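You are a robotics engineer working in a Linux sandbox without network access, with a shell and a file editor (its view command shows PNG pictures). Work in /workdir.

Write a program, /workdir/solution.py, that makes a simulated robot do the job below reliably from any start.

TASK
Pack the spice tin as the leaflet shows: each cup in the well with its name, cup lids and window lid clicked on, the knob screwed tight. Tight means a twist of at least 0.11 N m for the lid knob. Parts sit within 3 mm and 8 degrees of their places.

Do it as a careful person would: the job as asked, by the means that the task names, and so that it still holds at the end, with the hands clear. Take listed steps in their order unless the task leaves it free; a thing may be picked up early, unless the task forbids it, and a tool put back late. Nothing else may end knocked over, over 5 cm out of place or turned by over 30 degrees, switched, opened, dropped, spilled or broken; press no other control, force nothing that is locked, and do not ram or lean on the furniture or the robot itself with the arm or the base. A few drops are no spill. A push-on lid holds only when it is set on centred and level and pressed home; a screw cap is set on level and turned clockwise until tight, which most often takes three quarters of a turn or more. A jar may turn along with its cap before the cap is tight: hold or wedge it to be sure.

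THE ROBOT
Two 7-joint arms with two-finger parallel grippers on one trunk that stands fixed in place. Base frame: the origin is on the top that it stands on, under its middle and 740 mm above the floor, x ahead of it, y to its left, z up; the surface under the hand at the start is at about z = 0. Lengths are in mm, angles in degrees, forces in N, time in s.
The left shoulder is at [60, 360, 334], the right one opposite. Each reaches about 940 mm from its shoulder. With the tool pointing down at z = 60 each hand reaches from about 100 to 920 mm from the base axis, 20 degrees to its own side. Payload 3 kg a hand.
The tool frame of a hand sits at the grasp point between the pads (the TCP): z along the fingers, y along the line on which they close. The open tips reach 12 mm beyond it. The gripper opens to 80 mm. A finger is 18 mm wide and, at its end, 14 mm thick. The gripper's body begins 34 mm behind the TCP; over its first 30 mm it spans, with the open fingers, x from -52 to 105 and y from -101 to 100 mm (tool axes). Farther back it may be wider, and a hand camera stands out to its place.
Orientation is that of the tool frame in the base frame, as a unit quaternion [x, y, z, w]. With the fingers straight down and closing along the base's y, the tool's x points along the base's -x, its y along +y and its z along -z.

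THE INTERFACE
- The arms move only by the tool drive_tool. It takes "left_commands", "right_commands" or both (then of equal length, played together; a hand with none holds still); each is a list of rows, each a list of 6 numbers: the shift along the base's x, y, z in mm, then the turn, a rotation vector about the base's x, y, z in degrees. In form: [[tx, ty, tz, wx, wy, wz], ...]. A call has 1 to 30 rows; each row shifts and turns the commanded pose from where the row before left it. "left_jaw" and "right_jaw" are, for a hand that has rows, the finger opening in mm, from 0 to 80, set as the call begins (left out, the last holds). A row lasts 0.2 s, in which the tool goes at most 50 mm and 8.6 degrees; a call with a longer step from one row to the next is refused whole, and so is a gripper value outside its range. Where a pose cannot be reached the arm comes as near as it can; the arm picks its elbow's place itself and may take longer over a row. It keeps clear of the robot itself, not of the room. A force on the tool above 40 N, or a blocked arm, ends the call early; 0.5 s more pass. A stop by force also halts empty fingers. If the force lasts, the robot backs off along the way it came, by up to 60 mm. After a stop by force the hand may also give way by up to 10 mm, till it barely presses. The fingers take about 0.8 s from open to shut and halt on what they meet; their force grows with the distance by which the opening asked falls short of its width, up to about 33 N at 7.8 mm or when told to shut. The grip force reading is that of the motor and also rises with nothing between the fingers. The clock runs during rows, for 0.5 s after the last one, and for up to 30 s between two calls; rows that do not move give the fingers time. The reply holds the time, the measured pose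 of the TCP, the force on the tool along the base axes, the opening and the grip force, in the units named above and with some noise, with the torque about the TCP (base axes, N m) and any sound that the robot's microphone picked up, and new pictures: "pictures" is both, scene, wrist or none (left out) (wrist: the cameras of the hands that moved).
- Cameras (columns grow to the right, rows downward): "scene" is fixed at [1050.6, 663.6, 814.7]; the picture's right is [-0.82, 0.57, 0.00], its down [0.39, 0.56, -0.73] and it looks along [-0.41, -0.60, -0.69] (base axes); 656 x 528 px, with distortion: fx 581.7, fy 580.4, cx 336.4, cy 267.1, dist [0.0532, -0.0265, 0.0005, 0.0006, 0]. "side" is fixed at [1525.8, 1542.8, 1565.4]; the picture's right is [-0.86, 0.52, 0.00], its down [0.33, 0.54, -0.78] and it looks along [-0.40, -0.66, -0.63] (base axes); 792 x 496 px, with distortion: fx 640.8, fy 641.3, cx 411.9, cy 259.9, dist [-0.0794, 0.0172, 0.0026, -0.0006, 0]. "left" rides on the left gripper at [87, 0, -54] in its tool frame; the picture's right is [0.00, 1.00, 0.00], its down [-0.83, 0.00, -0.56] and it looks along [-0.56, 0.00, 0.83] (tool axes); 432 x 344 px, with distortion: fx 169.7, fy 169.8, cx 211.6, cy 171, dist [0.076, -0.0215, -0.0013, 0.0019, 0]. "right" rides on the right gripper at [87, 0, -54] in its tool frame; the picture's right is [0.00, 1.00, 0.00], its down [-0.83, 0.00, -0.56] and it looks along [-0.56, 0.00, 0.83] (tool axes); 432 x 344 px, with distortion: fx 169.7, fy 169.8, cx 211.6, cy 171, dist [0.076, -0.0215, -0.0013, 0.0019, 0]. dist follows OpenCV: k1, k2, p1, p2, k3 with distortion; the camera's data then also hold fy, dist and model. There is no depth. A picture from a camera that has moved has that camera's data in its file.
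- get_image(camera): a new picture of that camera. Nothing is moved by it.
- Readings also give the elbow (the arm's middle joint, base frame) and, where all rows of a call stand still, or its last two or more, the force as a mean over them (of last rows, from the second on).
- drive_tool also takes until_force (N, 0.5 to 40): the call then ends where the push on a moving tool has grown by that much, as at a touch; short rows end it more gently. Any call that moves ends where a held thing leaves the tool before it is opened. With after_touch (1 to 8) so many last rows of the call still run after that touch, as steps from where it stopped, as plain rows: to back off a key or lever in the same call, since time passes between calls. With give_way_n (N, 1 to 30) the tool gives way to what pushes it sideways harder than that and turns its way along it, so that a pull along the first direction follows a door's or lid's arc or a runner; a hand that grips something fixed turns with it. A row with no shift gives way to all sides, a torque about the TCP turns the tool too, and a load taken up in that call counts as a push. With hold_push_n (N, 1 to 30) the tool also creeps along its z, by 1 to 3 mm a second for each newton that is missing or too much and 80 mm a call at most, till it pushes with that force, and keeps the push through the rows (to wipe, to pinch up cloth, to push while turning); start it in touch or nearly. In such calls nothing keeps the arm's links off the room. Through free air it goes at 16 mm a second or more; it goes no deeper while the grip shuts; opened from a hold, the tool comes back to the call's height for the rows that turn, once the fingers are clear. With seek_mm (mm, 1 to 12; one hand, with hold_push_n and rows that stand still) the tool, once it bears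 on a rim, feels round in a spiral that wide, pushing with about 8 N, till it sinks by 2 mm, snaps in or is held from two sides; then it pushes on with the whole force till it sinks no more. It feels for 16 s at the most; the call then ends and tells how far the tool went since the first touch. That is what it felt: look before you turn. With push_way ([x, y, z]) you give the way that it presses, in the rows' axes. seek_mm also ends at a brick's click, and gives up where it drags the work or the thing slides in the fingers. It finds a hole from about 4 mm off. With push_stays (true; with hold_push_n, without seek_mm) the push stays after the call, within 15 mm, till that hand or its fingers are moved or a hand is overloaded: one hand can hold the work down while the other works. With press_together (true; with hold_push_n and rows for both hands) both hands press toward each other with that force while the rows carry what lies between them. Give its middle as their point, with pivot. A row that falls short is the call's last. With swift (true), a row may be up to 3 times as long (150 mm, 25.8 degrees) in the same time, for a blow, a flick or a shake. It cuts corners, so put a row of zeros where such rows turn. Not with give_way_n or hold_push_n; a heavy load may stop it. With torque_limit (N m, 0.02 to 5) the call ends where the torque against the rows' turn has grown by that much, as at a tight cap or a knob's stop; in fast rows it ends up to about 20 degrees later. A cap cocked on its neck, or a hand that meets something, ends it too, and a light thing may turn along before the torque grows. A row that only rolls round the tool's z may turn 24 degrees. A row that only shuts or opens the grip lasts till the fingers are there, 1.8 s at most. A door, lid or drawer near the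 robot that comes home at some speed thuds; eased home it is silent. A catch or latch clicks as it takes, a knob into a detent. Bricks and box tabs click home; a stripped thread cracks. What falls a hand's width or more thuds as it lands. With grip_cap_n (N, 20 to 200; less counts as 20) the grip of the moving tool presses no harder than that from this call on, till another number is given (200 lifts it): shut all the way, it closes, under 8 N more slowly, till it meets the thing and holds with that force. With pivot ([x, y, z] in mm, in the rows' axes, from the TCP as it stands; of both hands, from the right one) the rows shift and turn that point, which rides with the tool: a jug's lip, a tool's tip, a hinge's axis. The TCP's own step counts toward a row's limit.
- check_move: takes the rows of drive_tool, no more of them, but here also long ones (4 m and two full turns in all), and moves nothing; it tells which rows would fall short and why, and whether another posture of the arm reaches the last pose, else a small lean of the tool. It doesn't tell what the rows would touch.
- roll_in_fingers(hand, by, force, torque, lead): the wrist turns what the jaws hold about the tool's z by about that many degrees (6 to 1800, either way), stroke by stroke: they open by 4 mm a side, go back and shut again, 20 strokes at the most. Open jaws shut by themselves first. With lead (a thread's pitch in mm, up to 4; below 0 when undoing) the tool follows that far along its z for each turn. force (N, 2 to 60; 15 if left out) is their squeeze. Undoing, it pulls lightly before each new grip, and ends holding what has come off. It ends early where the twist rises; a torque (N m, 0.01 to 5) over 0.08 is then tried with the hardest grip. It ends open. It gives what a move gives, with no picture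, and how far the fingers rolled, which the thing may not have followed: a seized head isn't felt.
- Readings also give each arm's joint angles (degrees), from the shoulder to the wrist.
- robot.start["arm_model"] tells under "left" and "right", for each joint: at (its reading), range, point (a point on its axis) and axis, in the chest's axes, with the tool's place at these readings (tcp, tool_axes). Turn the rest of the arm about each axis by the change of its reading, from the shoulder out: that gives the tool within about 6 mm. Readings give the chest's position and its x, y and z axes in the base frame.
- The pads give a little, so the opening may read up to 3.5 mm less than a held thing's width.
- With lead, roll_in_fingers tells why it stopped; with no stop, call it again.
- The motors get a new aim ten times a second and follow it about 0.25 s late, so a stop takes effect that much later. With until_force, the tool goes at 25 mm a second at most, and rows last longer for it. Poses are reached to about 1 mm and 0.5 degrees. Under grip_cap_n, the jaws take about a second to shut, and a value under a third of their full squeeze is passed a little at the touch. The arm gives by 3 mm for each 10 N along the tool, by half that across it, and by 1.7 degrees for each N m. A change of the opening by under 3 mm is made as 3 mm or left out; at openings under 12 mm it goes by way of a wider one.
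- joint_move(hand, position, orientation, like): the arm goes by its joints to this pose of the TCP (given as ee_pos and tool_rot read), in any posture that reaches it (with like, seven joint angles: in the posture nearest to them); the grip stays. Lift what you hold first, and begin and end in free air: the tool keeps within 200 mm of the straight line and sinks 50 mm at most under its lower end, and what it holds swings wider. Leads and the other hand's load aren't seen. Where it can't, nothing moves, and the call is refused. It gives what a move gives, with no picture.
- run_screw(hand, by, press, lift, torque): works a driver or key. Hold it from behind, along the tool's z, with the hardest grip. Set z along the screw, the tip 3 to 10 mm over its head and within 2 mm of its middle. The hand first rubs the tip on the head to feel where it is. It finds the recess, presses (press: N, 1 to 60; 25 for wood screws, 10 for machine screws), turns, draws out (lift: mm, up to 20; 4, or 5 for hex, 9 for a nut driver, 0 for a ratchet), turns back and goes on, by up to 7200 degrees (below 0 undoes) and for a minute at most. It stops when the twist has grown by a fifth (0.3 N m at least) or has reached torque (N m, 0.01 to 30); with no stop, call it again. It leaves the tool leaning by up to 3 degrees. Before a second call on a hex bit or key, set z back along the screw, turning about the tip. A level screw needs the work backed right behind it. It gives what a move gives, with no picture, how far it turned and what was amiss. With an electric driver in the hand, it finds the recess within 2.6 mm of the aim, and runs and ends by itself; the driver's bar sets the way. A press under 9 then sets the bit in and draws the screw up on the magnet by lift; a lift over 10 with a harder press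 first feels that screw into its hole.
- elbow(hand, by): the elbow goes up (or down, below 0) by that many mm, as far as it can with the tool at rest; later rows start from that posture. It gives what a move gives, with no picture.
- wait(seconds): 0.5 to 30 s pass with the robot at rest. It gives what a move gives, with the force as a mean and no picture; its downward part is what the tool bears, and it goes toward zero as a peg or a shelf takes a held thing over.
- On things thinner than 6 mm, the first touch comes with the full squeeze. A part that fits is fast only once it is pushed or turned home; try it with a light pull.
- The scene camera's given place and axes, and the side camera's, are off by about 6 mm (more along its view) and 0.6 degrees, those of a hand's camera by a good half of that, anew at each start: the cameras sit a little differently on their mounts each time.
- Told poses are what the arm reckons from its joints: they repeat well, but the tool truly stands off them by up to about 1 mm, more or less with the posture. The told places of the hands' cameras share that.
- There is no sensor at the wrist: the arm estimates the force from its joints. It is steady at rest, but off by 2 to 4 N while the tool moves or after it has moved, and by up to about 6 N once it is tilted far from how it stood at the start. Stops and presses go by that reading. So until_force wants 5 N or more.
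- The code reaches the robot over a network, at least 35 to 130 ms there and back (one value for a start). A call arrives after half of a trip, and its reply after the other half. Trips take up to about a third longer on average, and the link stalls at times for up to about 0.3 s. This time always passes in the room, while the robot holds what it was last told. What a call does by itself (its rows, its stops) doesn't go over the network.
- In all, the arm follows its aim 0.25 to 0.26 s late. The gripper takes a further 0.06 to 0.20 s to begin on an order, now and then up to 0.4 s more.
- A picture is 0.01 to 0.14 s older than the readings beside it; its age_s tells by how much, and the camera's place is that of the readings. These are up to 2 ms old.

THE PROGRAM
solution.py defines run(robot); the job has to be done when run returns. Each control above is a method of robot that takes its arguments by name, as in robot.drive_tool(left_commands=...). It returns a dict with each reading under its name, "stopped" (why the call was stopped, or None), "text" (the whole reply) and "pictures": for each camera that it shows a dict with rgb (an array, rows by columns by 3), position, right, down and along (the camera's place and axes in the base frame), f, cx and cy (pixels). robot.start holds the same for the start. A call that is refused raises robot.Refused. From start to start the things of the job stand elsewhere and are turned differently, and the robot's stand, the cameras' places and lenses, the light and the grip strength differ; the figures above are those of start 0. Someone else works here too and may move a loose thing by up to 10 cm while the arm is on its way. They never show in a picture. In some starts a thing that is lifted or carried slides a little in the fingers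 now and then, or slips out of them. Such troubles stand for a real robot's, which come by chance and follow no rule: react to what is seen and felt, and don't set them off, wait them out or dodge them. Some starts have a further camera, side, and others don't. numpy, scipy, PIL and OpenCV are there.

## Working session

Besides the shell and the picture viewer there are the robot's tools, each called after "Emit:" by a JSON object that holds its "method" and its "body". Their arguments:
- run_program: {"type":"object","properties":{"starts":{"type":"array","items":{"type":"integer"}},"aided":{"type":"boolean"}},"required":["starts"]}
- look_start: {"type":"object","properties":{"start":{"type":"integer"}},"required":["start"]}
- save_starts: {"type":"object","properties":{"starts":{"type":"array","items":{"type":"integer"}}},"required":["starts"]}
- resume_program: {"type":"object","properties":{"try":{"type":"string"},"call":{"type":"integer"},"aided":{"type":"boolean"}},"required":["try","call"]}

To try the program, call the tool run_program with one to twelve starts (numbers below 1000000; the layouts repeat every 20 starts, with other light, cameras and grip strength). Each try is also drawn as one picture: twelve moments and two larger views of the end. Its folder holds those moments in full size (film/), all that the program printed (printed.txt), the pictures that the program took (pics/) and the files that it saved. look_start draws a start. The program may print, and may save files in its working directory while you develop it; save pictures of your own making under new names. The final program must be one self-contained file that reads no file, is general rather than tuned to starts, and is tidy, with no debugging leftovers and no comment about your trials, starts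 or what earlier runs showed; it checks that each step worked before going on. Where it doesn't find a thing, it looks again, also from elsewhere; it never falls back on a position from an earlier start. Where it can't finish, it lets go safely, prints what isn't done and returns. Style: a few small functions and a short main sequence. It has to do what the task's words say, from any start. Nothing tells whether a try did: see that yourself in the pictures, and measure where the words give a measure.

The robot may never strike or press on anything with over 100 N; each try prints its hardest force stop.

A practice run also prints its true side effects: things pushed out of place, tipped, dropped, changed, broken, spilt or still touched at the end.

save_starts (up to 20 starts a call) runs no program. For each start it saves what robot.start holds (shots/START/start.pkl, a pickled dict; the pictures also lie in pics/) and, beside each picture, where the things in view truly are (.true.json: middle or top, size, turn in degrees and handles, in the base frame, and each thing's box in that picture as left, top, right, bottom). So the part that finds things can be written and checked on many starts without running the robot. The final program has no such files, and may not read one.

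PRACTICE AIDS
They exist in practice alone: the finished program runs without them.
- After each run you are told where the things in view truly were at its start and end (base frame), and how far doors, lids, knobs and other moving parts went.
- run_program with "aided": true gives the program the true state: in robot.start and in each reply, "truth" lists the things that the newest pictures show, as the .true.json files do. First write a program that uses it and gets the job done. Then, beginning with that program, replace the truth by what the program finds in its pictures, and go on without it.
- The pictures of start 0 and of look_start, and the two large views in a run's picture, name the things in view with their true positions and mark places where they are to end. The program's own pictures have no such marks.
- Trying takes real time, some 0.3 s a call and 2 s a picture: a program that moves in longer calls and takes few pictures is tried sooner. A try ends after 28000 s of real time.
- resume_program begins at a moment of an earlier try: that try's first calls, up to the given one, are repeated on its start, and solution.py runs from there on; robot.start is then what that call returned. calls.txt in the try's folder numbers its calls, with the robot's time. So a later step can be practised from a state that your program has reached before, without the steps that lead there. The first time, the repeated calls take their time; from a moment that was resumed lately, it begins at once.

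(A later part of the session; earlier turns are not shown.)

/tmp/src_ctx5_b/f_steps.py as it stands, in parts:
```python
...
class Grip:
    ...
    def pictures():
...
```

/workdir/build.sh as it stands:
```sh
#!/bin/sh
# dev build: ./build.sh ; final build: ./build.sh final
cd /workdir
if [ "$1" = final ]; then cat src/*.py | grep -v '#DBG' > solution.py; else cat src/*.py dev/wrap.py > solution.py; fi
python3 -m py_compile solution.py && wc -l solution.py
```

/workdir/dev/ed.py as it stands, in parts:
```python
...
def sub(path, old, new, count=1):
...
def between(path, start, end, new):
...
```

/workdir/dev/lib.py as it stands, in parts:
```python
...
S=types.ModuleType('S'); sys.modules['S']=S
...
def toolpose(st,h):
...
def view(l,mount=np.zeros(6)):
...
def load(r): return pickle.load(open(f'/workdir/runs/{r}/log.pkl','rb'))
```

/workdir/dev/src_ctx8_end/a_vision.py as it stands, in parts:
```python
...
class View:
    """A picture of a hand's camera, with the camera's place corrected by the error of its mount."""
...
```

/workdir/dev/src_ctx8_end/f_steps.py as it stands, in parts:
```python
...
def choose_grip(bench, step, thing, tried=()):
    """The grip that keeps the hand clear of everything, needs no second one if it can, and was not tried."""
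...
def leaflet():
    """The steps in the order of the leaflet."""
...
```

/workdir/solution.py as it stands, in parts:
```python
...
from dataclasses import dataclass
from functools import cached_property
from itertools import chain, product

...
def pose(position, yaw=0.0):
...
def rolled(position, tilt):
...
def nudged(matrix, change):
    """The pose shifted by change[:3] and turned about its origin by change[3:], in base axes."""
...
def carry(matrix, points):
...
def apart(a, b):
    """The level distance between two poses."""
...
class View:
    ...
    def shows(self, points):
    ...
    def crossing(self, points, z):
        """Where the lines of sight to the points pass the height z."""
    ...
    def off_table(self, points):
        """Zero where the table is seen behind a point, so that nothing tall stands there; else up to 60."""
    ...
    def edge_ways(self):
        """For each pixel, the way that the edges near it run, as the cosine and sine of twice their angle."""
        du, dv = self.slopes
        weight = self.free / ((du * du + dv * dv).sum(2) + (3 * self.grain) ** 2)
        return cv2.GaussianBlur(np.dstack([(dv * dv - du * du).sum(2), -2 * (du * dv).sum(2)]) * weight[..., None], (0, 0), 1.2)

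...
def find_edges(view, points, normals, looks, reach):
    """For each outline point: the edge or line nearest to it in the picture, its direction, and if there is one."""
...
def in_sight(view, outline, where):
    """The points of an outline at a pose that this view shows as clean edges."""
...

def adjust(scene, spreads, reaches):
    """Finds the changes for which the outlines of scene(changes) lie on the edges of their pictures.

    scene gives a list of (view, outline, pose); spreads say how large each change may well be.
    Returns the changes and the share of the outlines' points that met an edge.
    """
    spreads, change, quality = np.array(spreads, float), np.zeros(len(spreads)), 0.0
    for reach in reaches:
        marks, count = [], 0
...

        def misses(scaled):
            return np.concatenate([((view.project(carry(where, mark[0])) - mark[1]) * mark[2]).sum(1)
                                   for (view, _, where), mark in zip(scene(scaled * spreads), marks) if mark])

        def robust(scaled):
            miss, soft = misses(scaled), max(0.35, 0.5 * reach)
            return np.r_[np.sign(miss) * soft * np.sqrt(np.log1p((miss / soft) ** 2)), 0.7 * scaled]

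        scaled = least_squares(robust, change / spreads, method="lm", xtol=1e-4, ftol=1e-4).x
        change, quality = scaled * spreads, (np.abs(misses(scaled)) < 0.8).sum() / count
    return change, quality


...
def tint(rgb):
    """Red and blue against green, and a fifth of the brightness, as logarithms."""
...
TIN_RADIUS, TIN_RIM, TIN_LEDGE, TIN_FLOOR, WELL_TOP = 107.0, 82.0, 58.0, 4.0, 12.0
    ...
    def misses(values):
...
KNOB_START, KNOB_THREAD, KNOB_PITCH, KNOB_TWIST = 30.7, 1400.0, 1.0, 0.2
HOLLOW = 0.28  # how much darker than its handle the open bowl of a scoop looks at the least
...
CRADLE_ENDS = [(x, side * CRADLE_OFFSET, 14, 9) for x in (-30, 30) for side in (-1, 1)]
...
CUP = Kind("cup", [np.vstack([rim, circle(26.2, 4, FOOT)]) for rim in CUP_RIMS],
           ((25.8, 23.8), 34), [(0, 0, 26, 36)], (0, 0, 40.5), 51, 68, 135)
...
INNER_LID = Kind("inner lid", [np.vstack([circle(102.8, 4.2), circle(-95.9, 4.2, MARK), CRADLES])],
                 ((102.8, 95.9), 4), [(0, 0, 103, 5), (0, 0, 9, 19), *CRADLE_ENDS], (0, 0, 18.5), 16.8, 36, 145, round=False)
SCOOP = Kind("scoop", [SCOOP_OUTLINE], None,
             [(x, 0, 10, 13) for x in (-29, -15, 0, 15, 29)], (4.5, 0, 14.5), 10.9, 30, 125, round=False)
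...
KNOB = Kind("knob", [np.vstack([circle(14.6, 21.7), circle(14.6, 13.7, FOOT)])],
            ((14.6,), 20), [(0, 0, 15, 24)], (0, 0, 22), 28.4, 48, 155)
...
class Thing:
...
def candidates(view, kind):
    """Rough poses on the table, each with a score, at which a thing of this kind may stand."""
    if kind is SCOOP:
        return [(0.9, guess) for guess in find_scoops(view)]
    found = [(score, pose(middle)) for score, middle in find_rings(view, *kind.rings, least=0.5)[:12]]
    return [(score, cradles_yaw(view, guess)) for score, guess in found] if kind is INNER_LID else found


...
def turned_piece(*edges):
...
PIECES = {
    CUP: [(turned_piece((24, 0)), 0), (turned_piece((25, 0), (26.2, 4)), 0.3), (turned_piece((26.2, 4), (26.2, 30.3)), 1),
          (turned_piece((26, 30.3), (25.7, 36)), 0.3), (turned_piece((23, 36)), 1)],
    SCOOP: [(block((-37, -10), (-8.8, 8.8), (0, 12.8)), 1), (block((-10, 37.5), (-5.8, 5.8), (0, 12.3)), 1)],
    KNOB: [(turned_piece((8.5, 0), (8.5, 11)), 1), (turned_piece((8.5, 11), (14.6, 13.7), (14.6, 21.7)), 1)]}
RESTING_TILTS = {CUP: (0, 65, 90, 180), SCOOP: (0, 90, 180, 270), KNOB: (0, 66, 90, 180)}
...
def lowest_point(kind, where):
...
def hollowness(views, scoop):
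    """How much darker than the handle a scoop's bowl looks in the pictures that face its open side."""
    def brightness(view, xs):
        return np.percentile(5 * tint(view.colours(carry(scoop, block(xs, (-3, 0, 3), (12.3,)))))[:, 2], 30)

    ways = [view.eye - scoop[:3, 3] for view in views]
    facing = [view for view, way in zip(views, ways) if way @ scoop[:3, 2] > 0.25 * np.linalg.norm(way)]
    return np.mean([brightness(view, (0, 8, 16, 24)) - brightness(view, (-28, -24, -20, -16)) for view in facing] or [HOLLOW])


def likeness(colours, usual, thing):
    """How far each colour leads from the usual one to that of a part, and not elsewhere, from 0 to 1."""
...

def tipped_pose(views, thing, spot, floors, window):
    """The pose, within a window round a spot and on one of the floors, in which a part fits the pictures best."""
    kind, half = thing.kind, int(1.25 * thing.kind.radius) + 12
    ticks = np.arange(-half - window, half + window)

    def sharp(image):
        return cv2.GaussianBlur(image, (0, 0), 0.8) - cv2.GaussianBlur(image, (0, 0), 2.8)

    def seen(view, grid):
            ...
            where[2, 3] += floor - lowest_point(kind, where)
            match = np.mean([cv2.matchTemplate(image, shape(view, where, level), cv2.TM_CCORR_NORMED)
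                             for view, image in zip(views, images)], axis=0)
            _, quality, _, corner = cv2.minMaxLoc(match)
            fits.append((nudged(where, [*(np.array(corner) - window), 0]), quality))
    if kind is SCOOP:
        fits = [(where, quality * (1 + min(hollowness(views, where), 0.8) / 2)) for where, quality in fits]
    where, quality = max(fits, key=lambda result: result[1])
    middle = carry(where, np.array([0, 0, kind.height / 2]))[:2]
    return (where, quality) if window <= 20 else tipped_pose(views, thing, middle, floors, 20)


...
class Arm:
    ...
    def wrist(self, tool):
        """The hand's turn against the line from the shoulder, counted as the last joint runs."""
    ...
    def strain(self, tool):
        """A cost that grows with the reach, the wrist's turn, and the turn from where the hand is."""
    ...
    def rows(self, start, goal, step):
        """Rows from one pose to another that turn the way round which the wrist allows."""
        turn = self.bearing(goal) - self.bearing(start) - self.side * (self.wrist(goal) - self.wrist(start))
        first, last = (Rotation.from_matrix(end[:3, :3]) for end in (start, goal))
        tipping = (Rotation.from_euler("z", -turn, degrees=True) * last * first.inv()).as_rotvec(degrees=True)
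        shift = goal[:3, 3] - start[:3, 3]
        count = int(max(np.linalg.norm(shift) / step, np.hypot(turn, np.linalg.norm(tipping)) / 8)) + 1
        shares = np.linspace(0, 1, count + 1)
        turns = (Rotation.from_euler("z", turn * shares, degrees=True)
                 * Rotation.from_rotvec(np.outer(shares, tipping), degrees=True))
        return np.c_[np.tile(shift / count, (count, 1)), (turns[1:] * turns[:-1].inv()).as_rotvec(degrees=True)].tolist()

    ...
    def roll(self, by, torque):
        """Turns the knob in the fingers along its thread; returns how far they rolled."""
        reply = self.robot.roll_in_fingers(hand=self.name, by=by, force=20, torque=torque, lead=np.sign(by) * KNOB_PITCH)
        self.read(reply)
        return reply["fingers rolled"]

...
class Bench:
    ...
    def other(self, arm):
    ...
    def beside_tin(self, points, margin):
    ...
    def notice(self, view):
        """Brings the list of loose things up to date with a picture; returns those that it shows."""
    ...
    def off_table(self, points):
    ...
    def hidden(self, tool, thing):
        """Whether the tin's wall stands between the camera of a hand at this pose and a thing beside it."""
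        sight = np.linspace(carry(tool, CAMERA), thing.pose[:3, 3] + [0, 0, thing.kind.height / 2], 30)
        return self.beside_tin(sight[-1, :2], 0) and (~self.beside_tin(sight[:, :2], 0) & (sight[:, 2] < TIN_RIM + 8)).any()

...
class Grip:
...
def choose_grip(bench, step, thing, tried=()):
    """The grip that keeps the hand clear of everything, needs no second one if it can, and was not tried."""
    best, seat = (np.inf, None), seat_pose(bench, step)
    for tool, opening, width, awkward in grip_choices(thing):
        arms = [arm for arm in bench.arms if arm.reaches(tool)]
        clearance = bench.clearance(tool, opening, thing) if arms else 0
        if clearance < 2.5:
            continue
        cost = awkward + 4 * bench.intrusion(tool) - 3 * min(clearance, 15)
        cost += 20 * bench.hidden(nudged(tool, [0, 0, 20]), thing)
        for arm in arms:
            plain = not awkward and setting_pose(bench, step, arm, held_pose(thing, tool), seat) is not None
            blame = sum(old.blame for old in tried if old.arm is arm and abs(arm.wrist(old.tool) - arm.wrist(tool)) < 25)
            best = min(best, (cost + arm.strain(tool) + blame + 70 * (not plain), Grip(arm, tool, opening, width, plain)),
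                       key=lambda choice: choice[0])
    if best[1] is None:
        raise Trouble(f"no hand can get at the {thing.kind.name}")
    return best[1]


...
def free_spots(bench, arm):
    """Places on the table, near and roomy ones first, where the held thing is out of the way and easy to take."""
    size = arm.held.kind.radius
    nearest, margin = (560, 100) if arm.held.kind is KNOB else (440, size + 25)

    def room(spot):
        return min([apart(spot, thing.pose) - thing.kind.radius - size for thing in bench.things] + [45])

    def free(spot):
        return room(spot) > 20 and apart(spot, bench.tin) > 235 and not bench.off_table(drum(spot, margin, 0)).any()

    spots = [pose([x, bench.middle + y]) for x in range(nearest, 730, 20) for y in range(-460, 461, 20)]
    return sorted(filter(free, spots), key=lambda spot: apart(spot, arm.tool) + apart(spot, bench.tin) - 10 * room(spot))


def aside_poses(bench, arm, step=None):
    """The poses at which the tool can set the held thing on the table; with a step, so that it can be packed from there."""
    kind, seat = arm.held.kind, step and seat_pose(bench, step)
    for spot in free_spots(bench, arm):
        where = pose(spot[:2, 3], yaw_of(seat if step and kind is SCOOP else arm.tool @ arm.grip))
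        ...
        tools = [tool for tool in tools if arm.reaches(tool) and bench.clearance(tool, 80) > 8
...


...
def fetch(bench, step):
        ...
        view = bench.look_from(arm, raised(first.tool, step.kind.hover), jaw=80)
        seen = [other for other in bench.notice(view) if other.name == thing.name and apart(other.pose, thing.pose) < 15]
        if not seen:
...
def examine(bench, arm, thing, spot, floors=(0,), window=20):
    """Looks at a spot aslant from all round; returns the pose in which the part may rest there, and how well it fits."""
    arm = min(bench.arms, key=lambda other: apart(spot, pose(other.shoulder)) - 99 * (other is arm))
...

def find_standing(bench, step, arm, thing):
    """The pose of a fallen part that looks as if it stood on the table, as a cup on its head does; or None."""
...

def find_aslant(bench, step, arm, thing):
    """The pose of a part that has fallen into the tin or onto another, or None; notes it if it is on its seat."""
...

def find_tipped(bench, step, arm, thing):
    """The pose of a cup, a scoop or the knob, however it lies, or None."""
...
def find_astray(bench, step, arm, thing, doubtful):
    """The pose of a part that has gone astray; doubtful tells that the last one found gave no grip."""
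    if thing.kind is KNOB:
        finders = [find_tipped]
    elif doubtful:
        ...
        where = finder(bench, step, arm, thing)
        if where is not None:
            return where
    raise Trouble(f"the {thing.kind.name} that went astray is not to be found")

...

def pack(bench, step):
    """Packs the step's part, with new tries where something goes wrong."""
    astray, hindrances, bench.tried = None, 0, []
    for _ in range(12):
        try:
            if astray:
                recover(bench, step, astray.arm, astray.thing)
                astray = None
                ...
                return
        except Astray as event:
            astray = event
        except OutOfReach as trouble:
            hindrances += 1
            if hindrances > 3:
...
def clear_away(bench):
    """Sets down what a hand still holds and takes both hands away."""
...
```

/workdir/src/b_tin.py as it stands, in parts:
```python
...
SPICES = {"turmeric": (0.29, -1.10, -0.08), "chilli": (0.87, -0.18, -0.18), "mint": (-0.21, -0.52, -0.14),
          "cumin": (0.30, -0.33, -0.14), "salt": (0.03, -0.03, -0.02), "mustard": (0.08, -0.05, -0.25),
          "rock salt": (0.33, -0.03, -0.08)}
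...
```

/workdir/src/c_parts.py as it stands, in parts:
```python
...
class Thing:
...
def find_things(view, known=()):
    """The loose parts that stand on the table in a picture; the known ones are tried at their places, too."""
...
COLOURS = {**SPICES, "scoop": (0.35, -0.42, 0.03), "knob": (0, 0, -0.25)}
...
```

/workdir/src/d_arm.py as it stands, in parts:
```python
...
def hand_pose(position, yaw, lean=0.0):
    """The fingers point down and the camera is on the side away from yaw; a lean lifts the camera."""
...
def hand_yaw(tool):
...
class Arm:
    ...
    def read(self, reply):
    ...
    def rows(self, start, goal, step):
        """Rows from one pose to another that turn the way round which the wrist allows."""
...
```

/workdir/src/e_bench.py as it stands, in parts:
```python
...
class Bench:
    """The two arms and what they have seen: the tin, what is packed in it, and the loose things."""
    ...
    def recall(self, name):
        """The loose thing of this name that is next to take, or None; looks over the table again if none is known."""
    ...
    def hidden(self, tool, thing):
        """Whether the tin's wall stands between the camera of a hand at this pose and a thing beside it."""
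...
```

```bash
cd /workdir/dev && python3 - <<'E'
from ed import *
sub(A,'from functools import cached_property\n','from functools import cached_property, partial\n')
sub(A,'''        return cv2.GaussianBlur(np.dstack([(dv * dv - du * du).sum(2), -2 * (du * dv).sum(2)]) * weight[..., None], (0, 0), 1.2)''',
'''        ways = np.dstack([(dv * dv - du * du).sum(2), -2 * (du * dv).sum(2)])
        return cv2.GaussianBlur(ways * weight[..., None], (0, 0), 1.2)''')
between(A,'def adjust(scene, spreads, reaches):','        def misses(scaled):','''def edge_marks(view, outline, where, reach):
    """The outline's points that have an edge near them, those edges, and how many points should have one."""
    seen, points, normals = in_sight(view, outline, where)
    if not len(seen):
        return None, len(outline) / 4
    pixels, across, found = find_edges(view, points, normals, seen[:, 6], reach)
    return (seen[found, :3], pixels[found], across[found]), max(len(seen), len(outline) / 4)


def adjust(scene, spreads, reaches):
    """Finds the changes for which the outlines of scene(changes) lie on the edges of their pictures.

    scene gives a list of (view, outline, pose); spreads say how large each change may well be.
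    Returns the changes and the share of the outlines' points that met an edge.
    """
    spreads, change, quality = np.array(spreads, float), np.zeros(len(spreads)), 0.0
    for reach in reaches:
        marks, counts = zip(*(edge_marks(*item, reach) for item in scene(change)))
        if sum(len(mark[0]) for mark in marks if mark) < 12:
            return change, 0.0

''')
sub(A,'(np.abs(misses(scaled)) < 0.8).sum() / count\n','(np.abs(misses(scaled)) < 0.8).sum() / sum(counts)\n')
sub(C,'''                 ((102.8, 95.9), 4), [(0, 0, 103, 5), (0, 0, 9, 19), *CRADLE_ENDS], (0, 0, 18.5), 16.8, 36, 145, round=False)''',
'''                 ((102.8, 95.9), 4), [(0, 0, 103, 5), (0, 0, 9, 19), *CRADLE_ENDS],
                 (0, 0, 18.5), 16.8, 36, 145, round=False)''')
sub(C,'''    CUP: [(turned_piece((24, 0)), 0), (turned_piece((25, 0), (26.2, 4)), 0.3), (turned_piece((26.2, 4), (26.2, 30.3)), 1),
          (turned_piece((26, 30.3), (25.7, 36)), 0.3), (turned_piece((23, 36)), 1)],''',
'''    CUP: [(turned_piece((24, 0)), 0), (turned_piece((25, 0), (26.2, 4)), 0.3),
          (turned_piece((26.2, 4), (26.2, 30.3)), 1),
          (turned_piece((26, 30.3), (25.7, 36)), 0.3), (turned_piece((23, 36)), 1)],''')
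sub(C,'''    return np.mean([brightness(view, (0, 8, 16, 24)) - brightness(view, (-28, -24, -20, -16)) for view in facing] or [HOLLOW])''',
'''    handle, bowl = (0, 8, 16, 24), (-28, -24, -20, -16)
    return np.mean([brightness(view, handle) - brightness(view, bowl) for view in facing] or [HOLLOW])''')
between(C,'def tipped_pose(views, thing, spot, floors, window):','    if kind is SCOOP:\n        fits = [(where, quality * (1','''def contours(image):
    return cv2.GaussianBlur(image, (0, 0), 0.8) - cv2.GaussianBlur(image, (0, 0), 2.8)


def contours_seen(view, thing, grid):
    """The borders of what has a part's colour in a picture, laid out on a level grid."""
    colours, shown, table = tint(view.colours(grid)), view.shows(grid), view.off_table(grid) == 0
    return contours(likeness(colours, np.median(colours[table if table.sum() > shown.sum() / 2 else shown], 0), thing))


def contours_expected(view, kind, where, middle, half):
    """The borders that a part at a pose would show on a level grid round a middle."""
    image, toward = np.zeros((2 * half, 2 * half), np.uint8), (view.eye - where[:3, 3]) @ where[:3, :3]
    for points, shade in sorted(PIECES[kind], key=lambda piece: piece[0].mean(0) @ toward):
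        corners = 8 * (view.crossing(carry(where, points), middle[2]) - middle[:2] + half)
        cv2.fillConvexPoly(image, cv2.convexHull(corners.astype(np.int32)), 255 * shade, cv2.LINE_AA, 3)
    return contours(image.astype(np.float32))


def resting_poses(kind, spot, floor, aslant):
    """The poses in which a part may rest over a spot; with aslant, only those of a round one that lean."""
    for tilt, yaw in product(RESTING_TILTS[kind], range(0, 360, 6)):
        if not (kind.round and tilt % 180 == 0 and (yaw or aslant)):
            where = pose(spot, yaw) @ rolled([0, 0, 0], tilt) @ pose([0, 0, -kind.height / 2])
            yield nudged(where, [0, 0, floor - lowest_point(kind, where)])


def tipped_pose(views, thing, spot, floors, window):
    """The pose, within a window round a spot and on one of the floors, in which a part fits the pictures best."""
    kind, half = thing.kind, int(1.25 * thing.kind.radius) + 12
    ticks, fits = np.arange(-half - window, half + window), []
    for floor in floors:
        middle = np.array([*spot, floor + kind.height / 2])
        grid = middle + np.dstack([*np.meshgrid(ticks, ticks), np.zeros((len(ticks),) * 2)])
        images = [contours_seen(view, thing, grid) for view in views]
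        for where in resting_poses(kind, spot, floor, aslant=len(floors) > 1):
            shapes = [contours_expected(view, kind, where, middle, half) for view in views]
            match = np.mean([cv2.matchTemplate(*pair, cv2.TM_CCORR_NORMED) for pair in zip(images, shapes)], axis=0)
            _, quality, _, corner = cv2.minMaxLoc(match)
            fits.append((nudged(where, [*(np.array(corner) - window), 0]), quality))
''')
sub(C,'''    middle = carry(where, np.array([0, 0, kind.height / 2]))[:2]
    return (where, quality) if window <= 20 else tipped_pose(views, thing, middle, floors, 20)''','''    found = carry(where, np.array([0, 0, kind.height / 2]))[:2]
    return (where, quality) if window <= 20 else tipped_pose(views, thing, found, floors, 20)''')
sub(D,'''        return np.c_[np.tile(shift / count, (count, 1)), (turns[1:] * turns[:-1].inv()).as_rotvec(degrees=True)].tolist()''',
'''        return [[*(shift / count).tolist(), *row]
                for row in (turns[1:] * turns[:-1].inv()).as_rotvec(degrees=True).tolist()]''')
sub(D,'''        reply = self.robot.roll_in_fingers(hand=self.name, by=by, force=20, torque=torque, lead=np.sign(by) * KNOB_PITCH)''',
'''        lead = np.sign(by) * KNOB_PITCH
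        reply = self.robot.roll_in_fingers(hand=self.name, by=by, force=20, torque=torque, lead=lead)''')
sub(E,'''        return self.beside_tin(sight[-1, :2], 0) and (~self.beside_tin(sight[:, :2], 0) & (sight[:, 2] < TIN_RIM + 8)).any()''',
'''        outside = self.beside_tin(sight[:, :2], 0)
        return outside[-1] and (sight[~outside, 2] < TIN_RIM + 8).any()''')
sub(F,'''            blame = sum(old.blame for old in tried if old.arm is arm and abs(arm.wrist(old.tool) - arm.wrist(tool)) < 25)
            best = min(best, (cost + arm.strain(tool) + blame + 70 * (not plain), Grip(arm, tool, opening, width, plain)),
                       key=lambda choice: choice[0])''','''            alike = [old for old in tried if old.arm is arm and abs(arm.wrist(old.tool) - arm.wrist(tool)) < 25]
            total = cost + arm.strain(tool) + sum(old.blame for old in alike) + 70 * (not plain)
            best = min(best, (total, Grip(arm, tool, opening, width, plain)), key=lambda choice: choice[0])''')
sub(F,'''    return sorted(filter(free, spots), key=lambda spot: apart(spot, arm.tool) + apart(spot, bench.tin) - 10 * room(spot))''',
'''    return sorted(filter(free, spots),
                  key=lambda spot: apart(spot, arm.tool) + apart(spot, bench.tin) - 10 * room(spot))''')
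sub(F,'''"""The poses at which the tool can set the held thing on the table; with a step, so that it can be packed from there."""''',
'''"""The poses at which the tool can set the held thing on the table; with a step, ready to be packed."""''')
sub(F,'''        seen = [other for other in bench.notice(view) if other.name == thing.name and apart(other.pose, thing.pose) < 15]''',
'''        seen = [new for new in bench.notice(view) if new.name == thing.name and apart(new.pose, thing.pose) < 15]''')
sub(F,'''"""Looks at a spot aslant from all round; returns the pose in which the part may rest there, and how well it fits."""''',
'''"""Looks at a spot aslant from all round; returns how the part may rest there, and how well that fits."""''')
sub(F,'def find_standing(bench, step, arm, thing):','def find_standing(bench, arm, thing):')
sub(F,'def find_tipped(bench, step, arm, thing):','def find_tipped(bench, arm, thing):')
sub(F,'def find_aslant(bench, step, arm, thing):','def find_aslant(bench, arm, thing, step):')
between(F,'    if thing.kind is KNOB:\n        finders','        if where is not None:\n            return where\n    raise','''    aslant = partial(find_aslant, step=step)
    if thing.kind is KNOB:
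        finders = [find_tipped]
    elif doubtful:
        finders = [find_standing, find_tipped, aslant]
    elif bench.beside_tin(thing.pose[:2, 3], 0):
        finders = [find_standing, aslant, find_tipped]
    else:
        finders = [aslant, find_standing, find_tipped]
    for finder in finders:
        where = finder(bench, arm, thing)
''')
sub(F,'''        except Astray as event:
            astray = event
''','''        except Astray as event:
            print(f"Looking round, as {event}.")
            astray = event
''')
sub(F,'''            pack(bench, step)
    except (Trouble, robot.Refused) as trouble:
        print(f"Stopped: {trouble}.")
        print("Not done:", ", ".join(step.key for step in steps if step.key not in bench.packed))
    clear_away(bench)''','''            pack(bench, step)
    except (Trouble, robot.Refused) as trouble:
        print(f"Stopped: {trouble}.")
    finally:
        clear_away(bench)
        missing = [step.key for step in steps if step.key not in bench.packed]
        print("Not done: " + ", ".join(missing) if missing else "The tin is packed and the knob is tight.")''')
E
cd /workdir && ./build.sh final && awk 'length>120{print FILENAME":"NR": "length": "$0}' solution.py; cat dev/ed.py; diff <(cat dev/src_ctx8_end/*.py) <(cat src/*.py) | grep -c '^[<>]'; sed -n '/^def edge_marks/,/^def fit/p' solution.py; sed -n '/^def tipped_pose/,/^# ---/p' solution.py; sed -n '/^def find_astray/,/^def leans/p' solution.py; head -30 dev/tiptest.py
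```

```text
1789 solution.py
A,B,C,D,E,F=['/workdir/src/'+n for n in 'a_vision.py b_tin.py c_parts.py d_arm.py e_bench.py f_steps.py'.split()]
def sub(path, old, new, count=1):
    s=open(path).read()
    assert s.count(old)>=1, (path, old)
    if count==1: assert s.count(old)==1, (path, old, s.count(old))
    open(path,'w').write(s.replace(old,new))
def between(path, start, end, new):
    s=open(path).read(); a=s.index(start); b=s.index(end,a+1) if end else len(s)
    open(path,'w').write(s[:a]+new+s[b:])
168
def edge_marks(view, outline, where, reach):
    """The outline's points that have an edge near them, those edges, and how many points should have one."""
    seen, points, normals = in_sight(view, outline, where)
    if not len(seen):
        return None, len(outline) / 4
    pixels, across, found = find_edges(view, points, normals, seen[:, 6], reach)
    return (seen[found, :3], pixels[found], across[found]), max(len(seen), len(outline) / 4)


def adjust(scene, spreads, reaches):
    """Finds the changes for which the outlines of scene(changes) lie on the edges of their pictures.

    scene gives a list of (view, outline, pose); spreads say how large each change may well be.
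    Returns the changes and the share of the outlines' points that met an edge.
    """
    spreads, change, quality = np.array(spreads, float), np.zeros(len(spreads)), 0.0
    for reach in reaches:
        marks, counts = zip(*(edge_marks(*item, reach) for item in scene(change)))
        if sum(len(mark[0]) for mark in marks if mark) < 12:
            return change, 0.0

        def misses(scaled):
            return np.concatenate([((view.project(carry(where, mark[0])) - mark[1]) * mark[2]).sum(1)
                                   for (view, _, where), mark in zip(scene(scaled * spreads), marks) if mark])

        def robust(scaled):
            miss, soft = misses(scaled), max(0.35, 0.5 * reach)
            return np.r_[np.sign(miss) * soft * np.sqrt(np.log1p((miss / soft) ** 2)), 0.7 * scaled]

        scaled = least_squares(robust, change / spreads, method="lm", xtol=1e-4, ftol=1e-4).x
        change, quality = scaled * spreads, (np.abs(misses(scaled)) < 0.8).sum() / sum(counts)
    return change, quality


def fit(views, outline, guess, spreads=(5, 5, 0, 0, 0, 0), reaches=(2, 1.2, 0.8, 0.8)):
def tipped_pose(views, thing, spot, floors, window):
    """The pose, within a window round a spot and on one of the floors, in which a part fits the pictures best."""
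    kind, half = thing.kind, int(1.25 * thing.kind.radius) + 12
    ticks, fits = np.arange(-half - window, half + window), []
    for floor in floors:
        middle = np.array([*spot, floor + kind.height / 2])
        grid = middle + np.dstack([*np.meshgrid(ticks, ticks), np.zeros((len(ticks),) * 2)])
        images = [contours_seen(view, thing, grid) for view in views]
        for where in resting_poses(kind, spot, floor, aslant=len(floors) > 1):
            shapes = [contours_expected(view, kind, where, middle, half) for view in views]
            match = np.mean([cv2.matchTemplate(*pair, cv2.TM_CCORR_NORMED) for pair in zip(images, shapes)], axis=0)
            _, quality, _, corner = cv2.minMaxLoc(match)
            fits.append((nudged(where, [*(np.array(corner) - window), 0]), quality))
    if kind is SCOOP:
        fits = [(where, quality * (1 + min(hollowness(views, where), 0.8) / 2)) for where, quality in fits]
    where, quality = max(fits, key=lambda result: result[1])
    found = carry(where, np.array([0, 0, kind.height / 2]))[:2]
    return (where, quality) if window <= 20 else tipped_pose(views, thing, found, floors, 20)


# ---------------------------------------------------------------- the arms
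def find_astray(bench, step, arm, thing, doubtful):
    """The pose of a part that has gone astray; doubtful tells that the last one found gave no grip."""
    aslant = partial(find_aslant, step=step)
    if thing.kind is KNOB:
        finders = [find_tipped]
    elif doubtful:
        finders = [find_standing, find_tipped, aslant]
    elif bench.beside_tin(thing.pose[:2, 3], 0):
        finders = [find_standing, aslant, find_tipped]
    else:
        finders = [aslant, find_standing, find_tipped]
    for finder in finders:
        where = finder(bench, arm, thing)
        if where is not None:
            return where
    raise Trouble(f"the {thing.kind.name} that went astray is not to be found")


def leans(kind):

# ======== injected tipping (development only)
_fetch = fetch
def _drop(bench, arm, xy, lean, z):
    arm.rise(150)
    for xy in [xy] + [s[:2, 3] for s in free_spots(bench, arm)[:60]]:
        options = [hand_pose([*xy, z], yaw, lean) for yaw in range(0, 360, 15)]
        options = [t for t in options if (arm.reaches(t) or abs(lean) <= 46 and arm.reaches(hand_pose([*xy, z], hand_yaw(t), 30 * np.sign(lean))) and abs(wrap(heading(-t[:2, 2]) - arm.bearing(t))) < 100
                   and np.linalg.norm(wrist_point(t) - arm.shoulder) < 770)
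                   and bench.in_the_open(wrist_point(t)) and bench.intrusion(t) < 10 and bench.clearance(t, 70) > 4]
        if options: break
    tool = min(options, key=arm.strain)
    bench.travel(arm, tool); arm.lift_elbow(); arm.go(tool, step=10)
    thing, arm.held = arm.held, None
    thing.pose = pose([*arm.tool[:2, 3], 20])
    arm.drive([STILL] * 4, jaw=min(80, arm.opening + 20))
    trace('INJECT', thing.name, arm.tool[:3, 3], lean)
    raise Astray(arm, thing)

def _special(bench, step, tools, opening, width):
    thing = bench.recall(step.wanted)
    arm = bench.use(bench.left if thing.pose[1, 3] > 0 else bench.right)
    thing = [o for o in bench.notice(bench.look_from(arm, arm.upright([*thing.pose[:2, 3], 125], 0), jaw=80)) if o.name == thing.name and apart(o.pose, thing.pose) < 15][0]
    ok = [t for t in tools(thing) if arm.reaches(t) and bench.clearance(t, opening, thing) > 2 and bench.intrusion(t) < 10 and (tilt_of(t) < 5 or bench.in_the_open(wrist_point(t)))]
    tool = min(ok, key=arm.strain)
    bench.travel(arm, tool, jaw=opening); arm.go(nudged(tool, [0, 0, 40]), step=14, within=0.7); arm.feel_to(tool[2, 3], step=3.5)
    arm.grip = np.linalg.inv(arm.tool) @ thing.pose
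    assert arm.shut_on(thing, width)
    bench.things.remove(thing)
    return arm
```

```bash
cd /workdir && python3 - <<'E'
import sys; sys.path.insert(0,'/workdir/dev')
from lib import *
O=types.ModuleType('O'); sys.modules['O']=O
exec(compile(''.join(open(f).read() for f in sorted(glob.glob('/workdir/dev/src_ctx8_end/*.py'))),'old','exec'),O.__dict__); O.trace=lambda *a:None
O.SPICES.update(S.SPICES); O.COLOURS.update(S.COLOURS)
L=load('050_start64')
def mk(M,l): return M.View(l['pic'],toolpose(l['state'],l['cam']),l['state'][l['cam']+'_opening'],l['mount'])
for i in (17,21,62,85):
    a,b=[M.find_things(mk(M,L[i])) for M in (O,S)]
    print(i,len(a),len(b),max([np.abs(x.pose-y.pose).max()+abs(x.score-y.score) for x,y in zip(a,b)]+[0]))
l=L[21]; t=[t for t in l['truth'] if t['name']=='turmeric cup'][0]
for kind,name,floors,win in (('CUP','turmeric',(0,),20),('CUP','turmeric',(4,8),40),('SCOOP','scoop',(0,),20),('KNOB','knob',(0,),20)):
    res=[M.tipped_pose([mk(M,L[21]),mk(M,L[22])],M.Thing(getattr(M,kind),name,np.eye(4)),np.array(t['centre'][:2]),floors,win) for M in (O,S)]
    print(kind,np.abs(res[0][0]-res[1][0]).max(),res[0][1],res[1][1])
class R: start=L[21]['state']
for M in (O,S):
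    b=M.Bench(R); b.tin=L[21]['tin']; b.overviews=[mk(M,L[i]) for i in range(16,21)]
    for v in b.overviews: b.notice(v)
    st=M.leaflet()[0]; th=b.recall('turmeric'); g=M.choose_grip(b,st,th); g2=M.choose_grip(b,st,th,[g])
    print(M.hand_yaw(g.tool),M.hand_yaw(g2.tool),np.array(b.right.rows(b.right.tool,g2.tool,20)).sum(0), type(b.right.rows(b.right.tool,g2.tool,20)[0][0]),
          sum(bool(b.hidden(M.hand_pose([*x.pose[:2,3],30],y),x)) for x in b.things for y in range(0,360,10)))
E
```

```text
17 7 7 0.0
21 2 2 0.0
62 1 1 0.0
85 2 2 0.0
CUP 0.0 0.7690947651863098 0.7690947651863098
CUP 0.0 0.2951428294181824 0.2951428294181824
SCOOP 0.0 0.16939181089401245 0.16939181089401245
KNOB 0.0 0.14787407219409943 0.14787407219409943
0.0 -30.00000000000003 [  0.18   1.01 -94.3   -0.22   0.06 -30.11] <class 'float'> 1
0.0 -30.00000000000003 [  0.18   1.01 -94.3   -0.22   0.06 -30.11] <class 'float'> 1
```

```bash
cd /workdir && ./build.sh final && cp solution.py dev/final_v1.py && grep -c 'trace\|DBG\|open(' solution.py; grep -n 'open(' solution.py
```

```text
1789 solution.py
3
993:    def in_the_open(self, point):
1328:                 and bench.intrusion(tool) < 10 and (tilt_of(tool) < 10 or bench.in_the_open(wrist_point(tool)))]
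1665:        cost += 300 * (lean != 0 and not bench.in_the_open(wrist_point(tool)))
```

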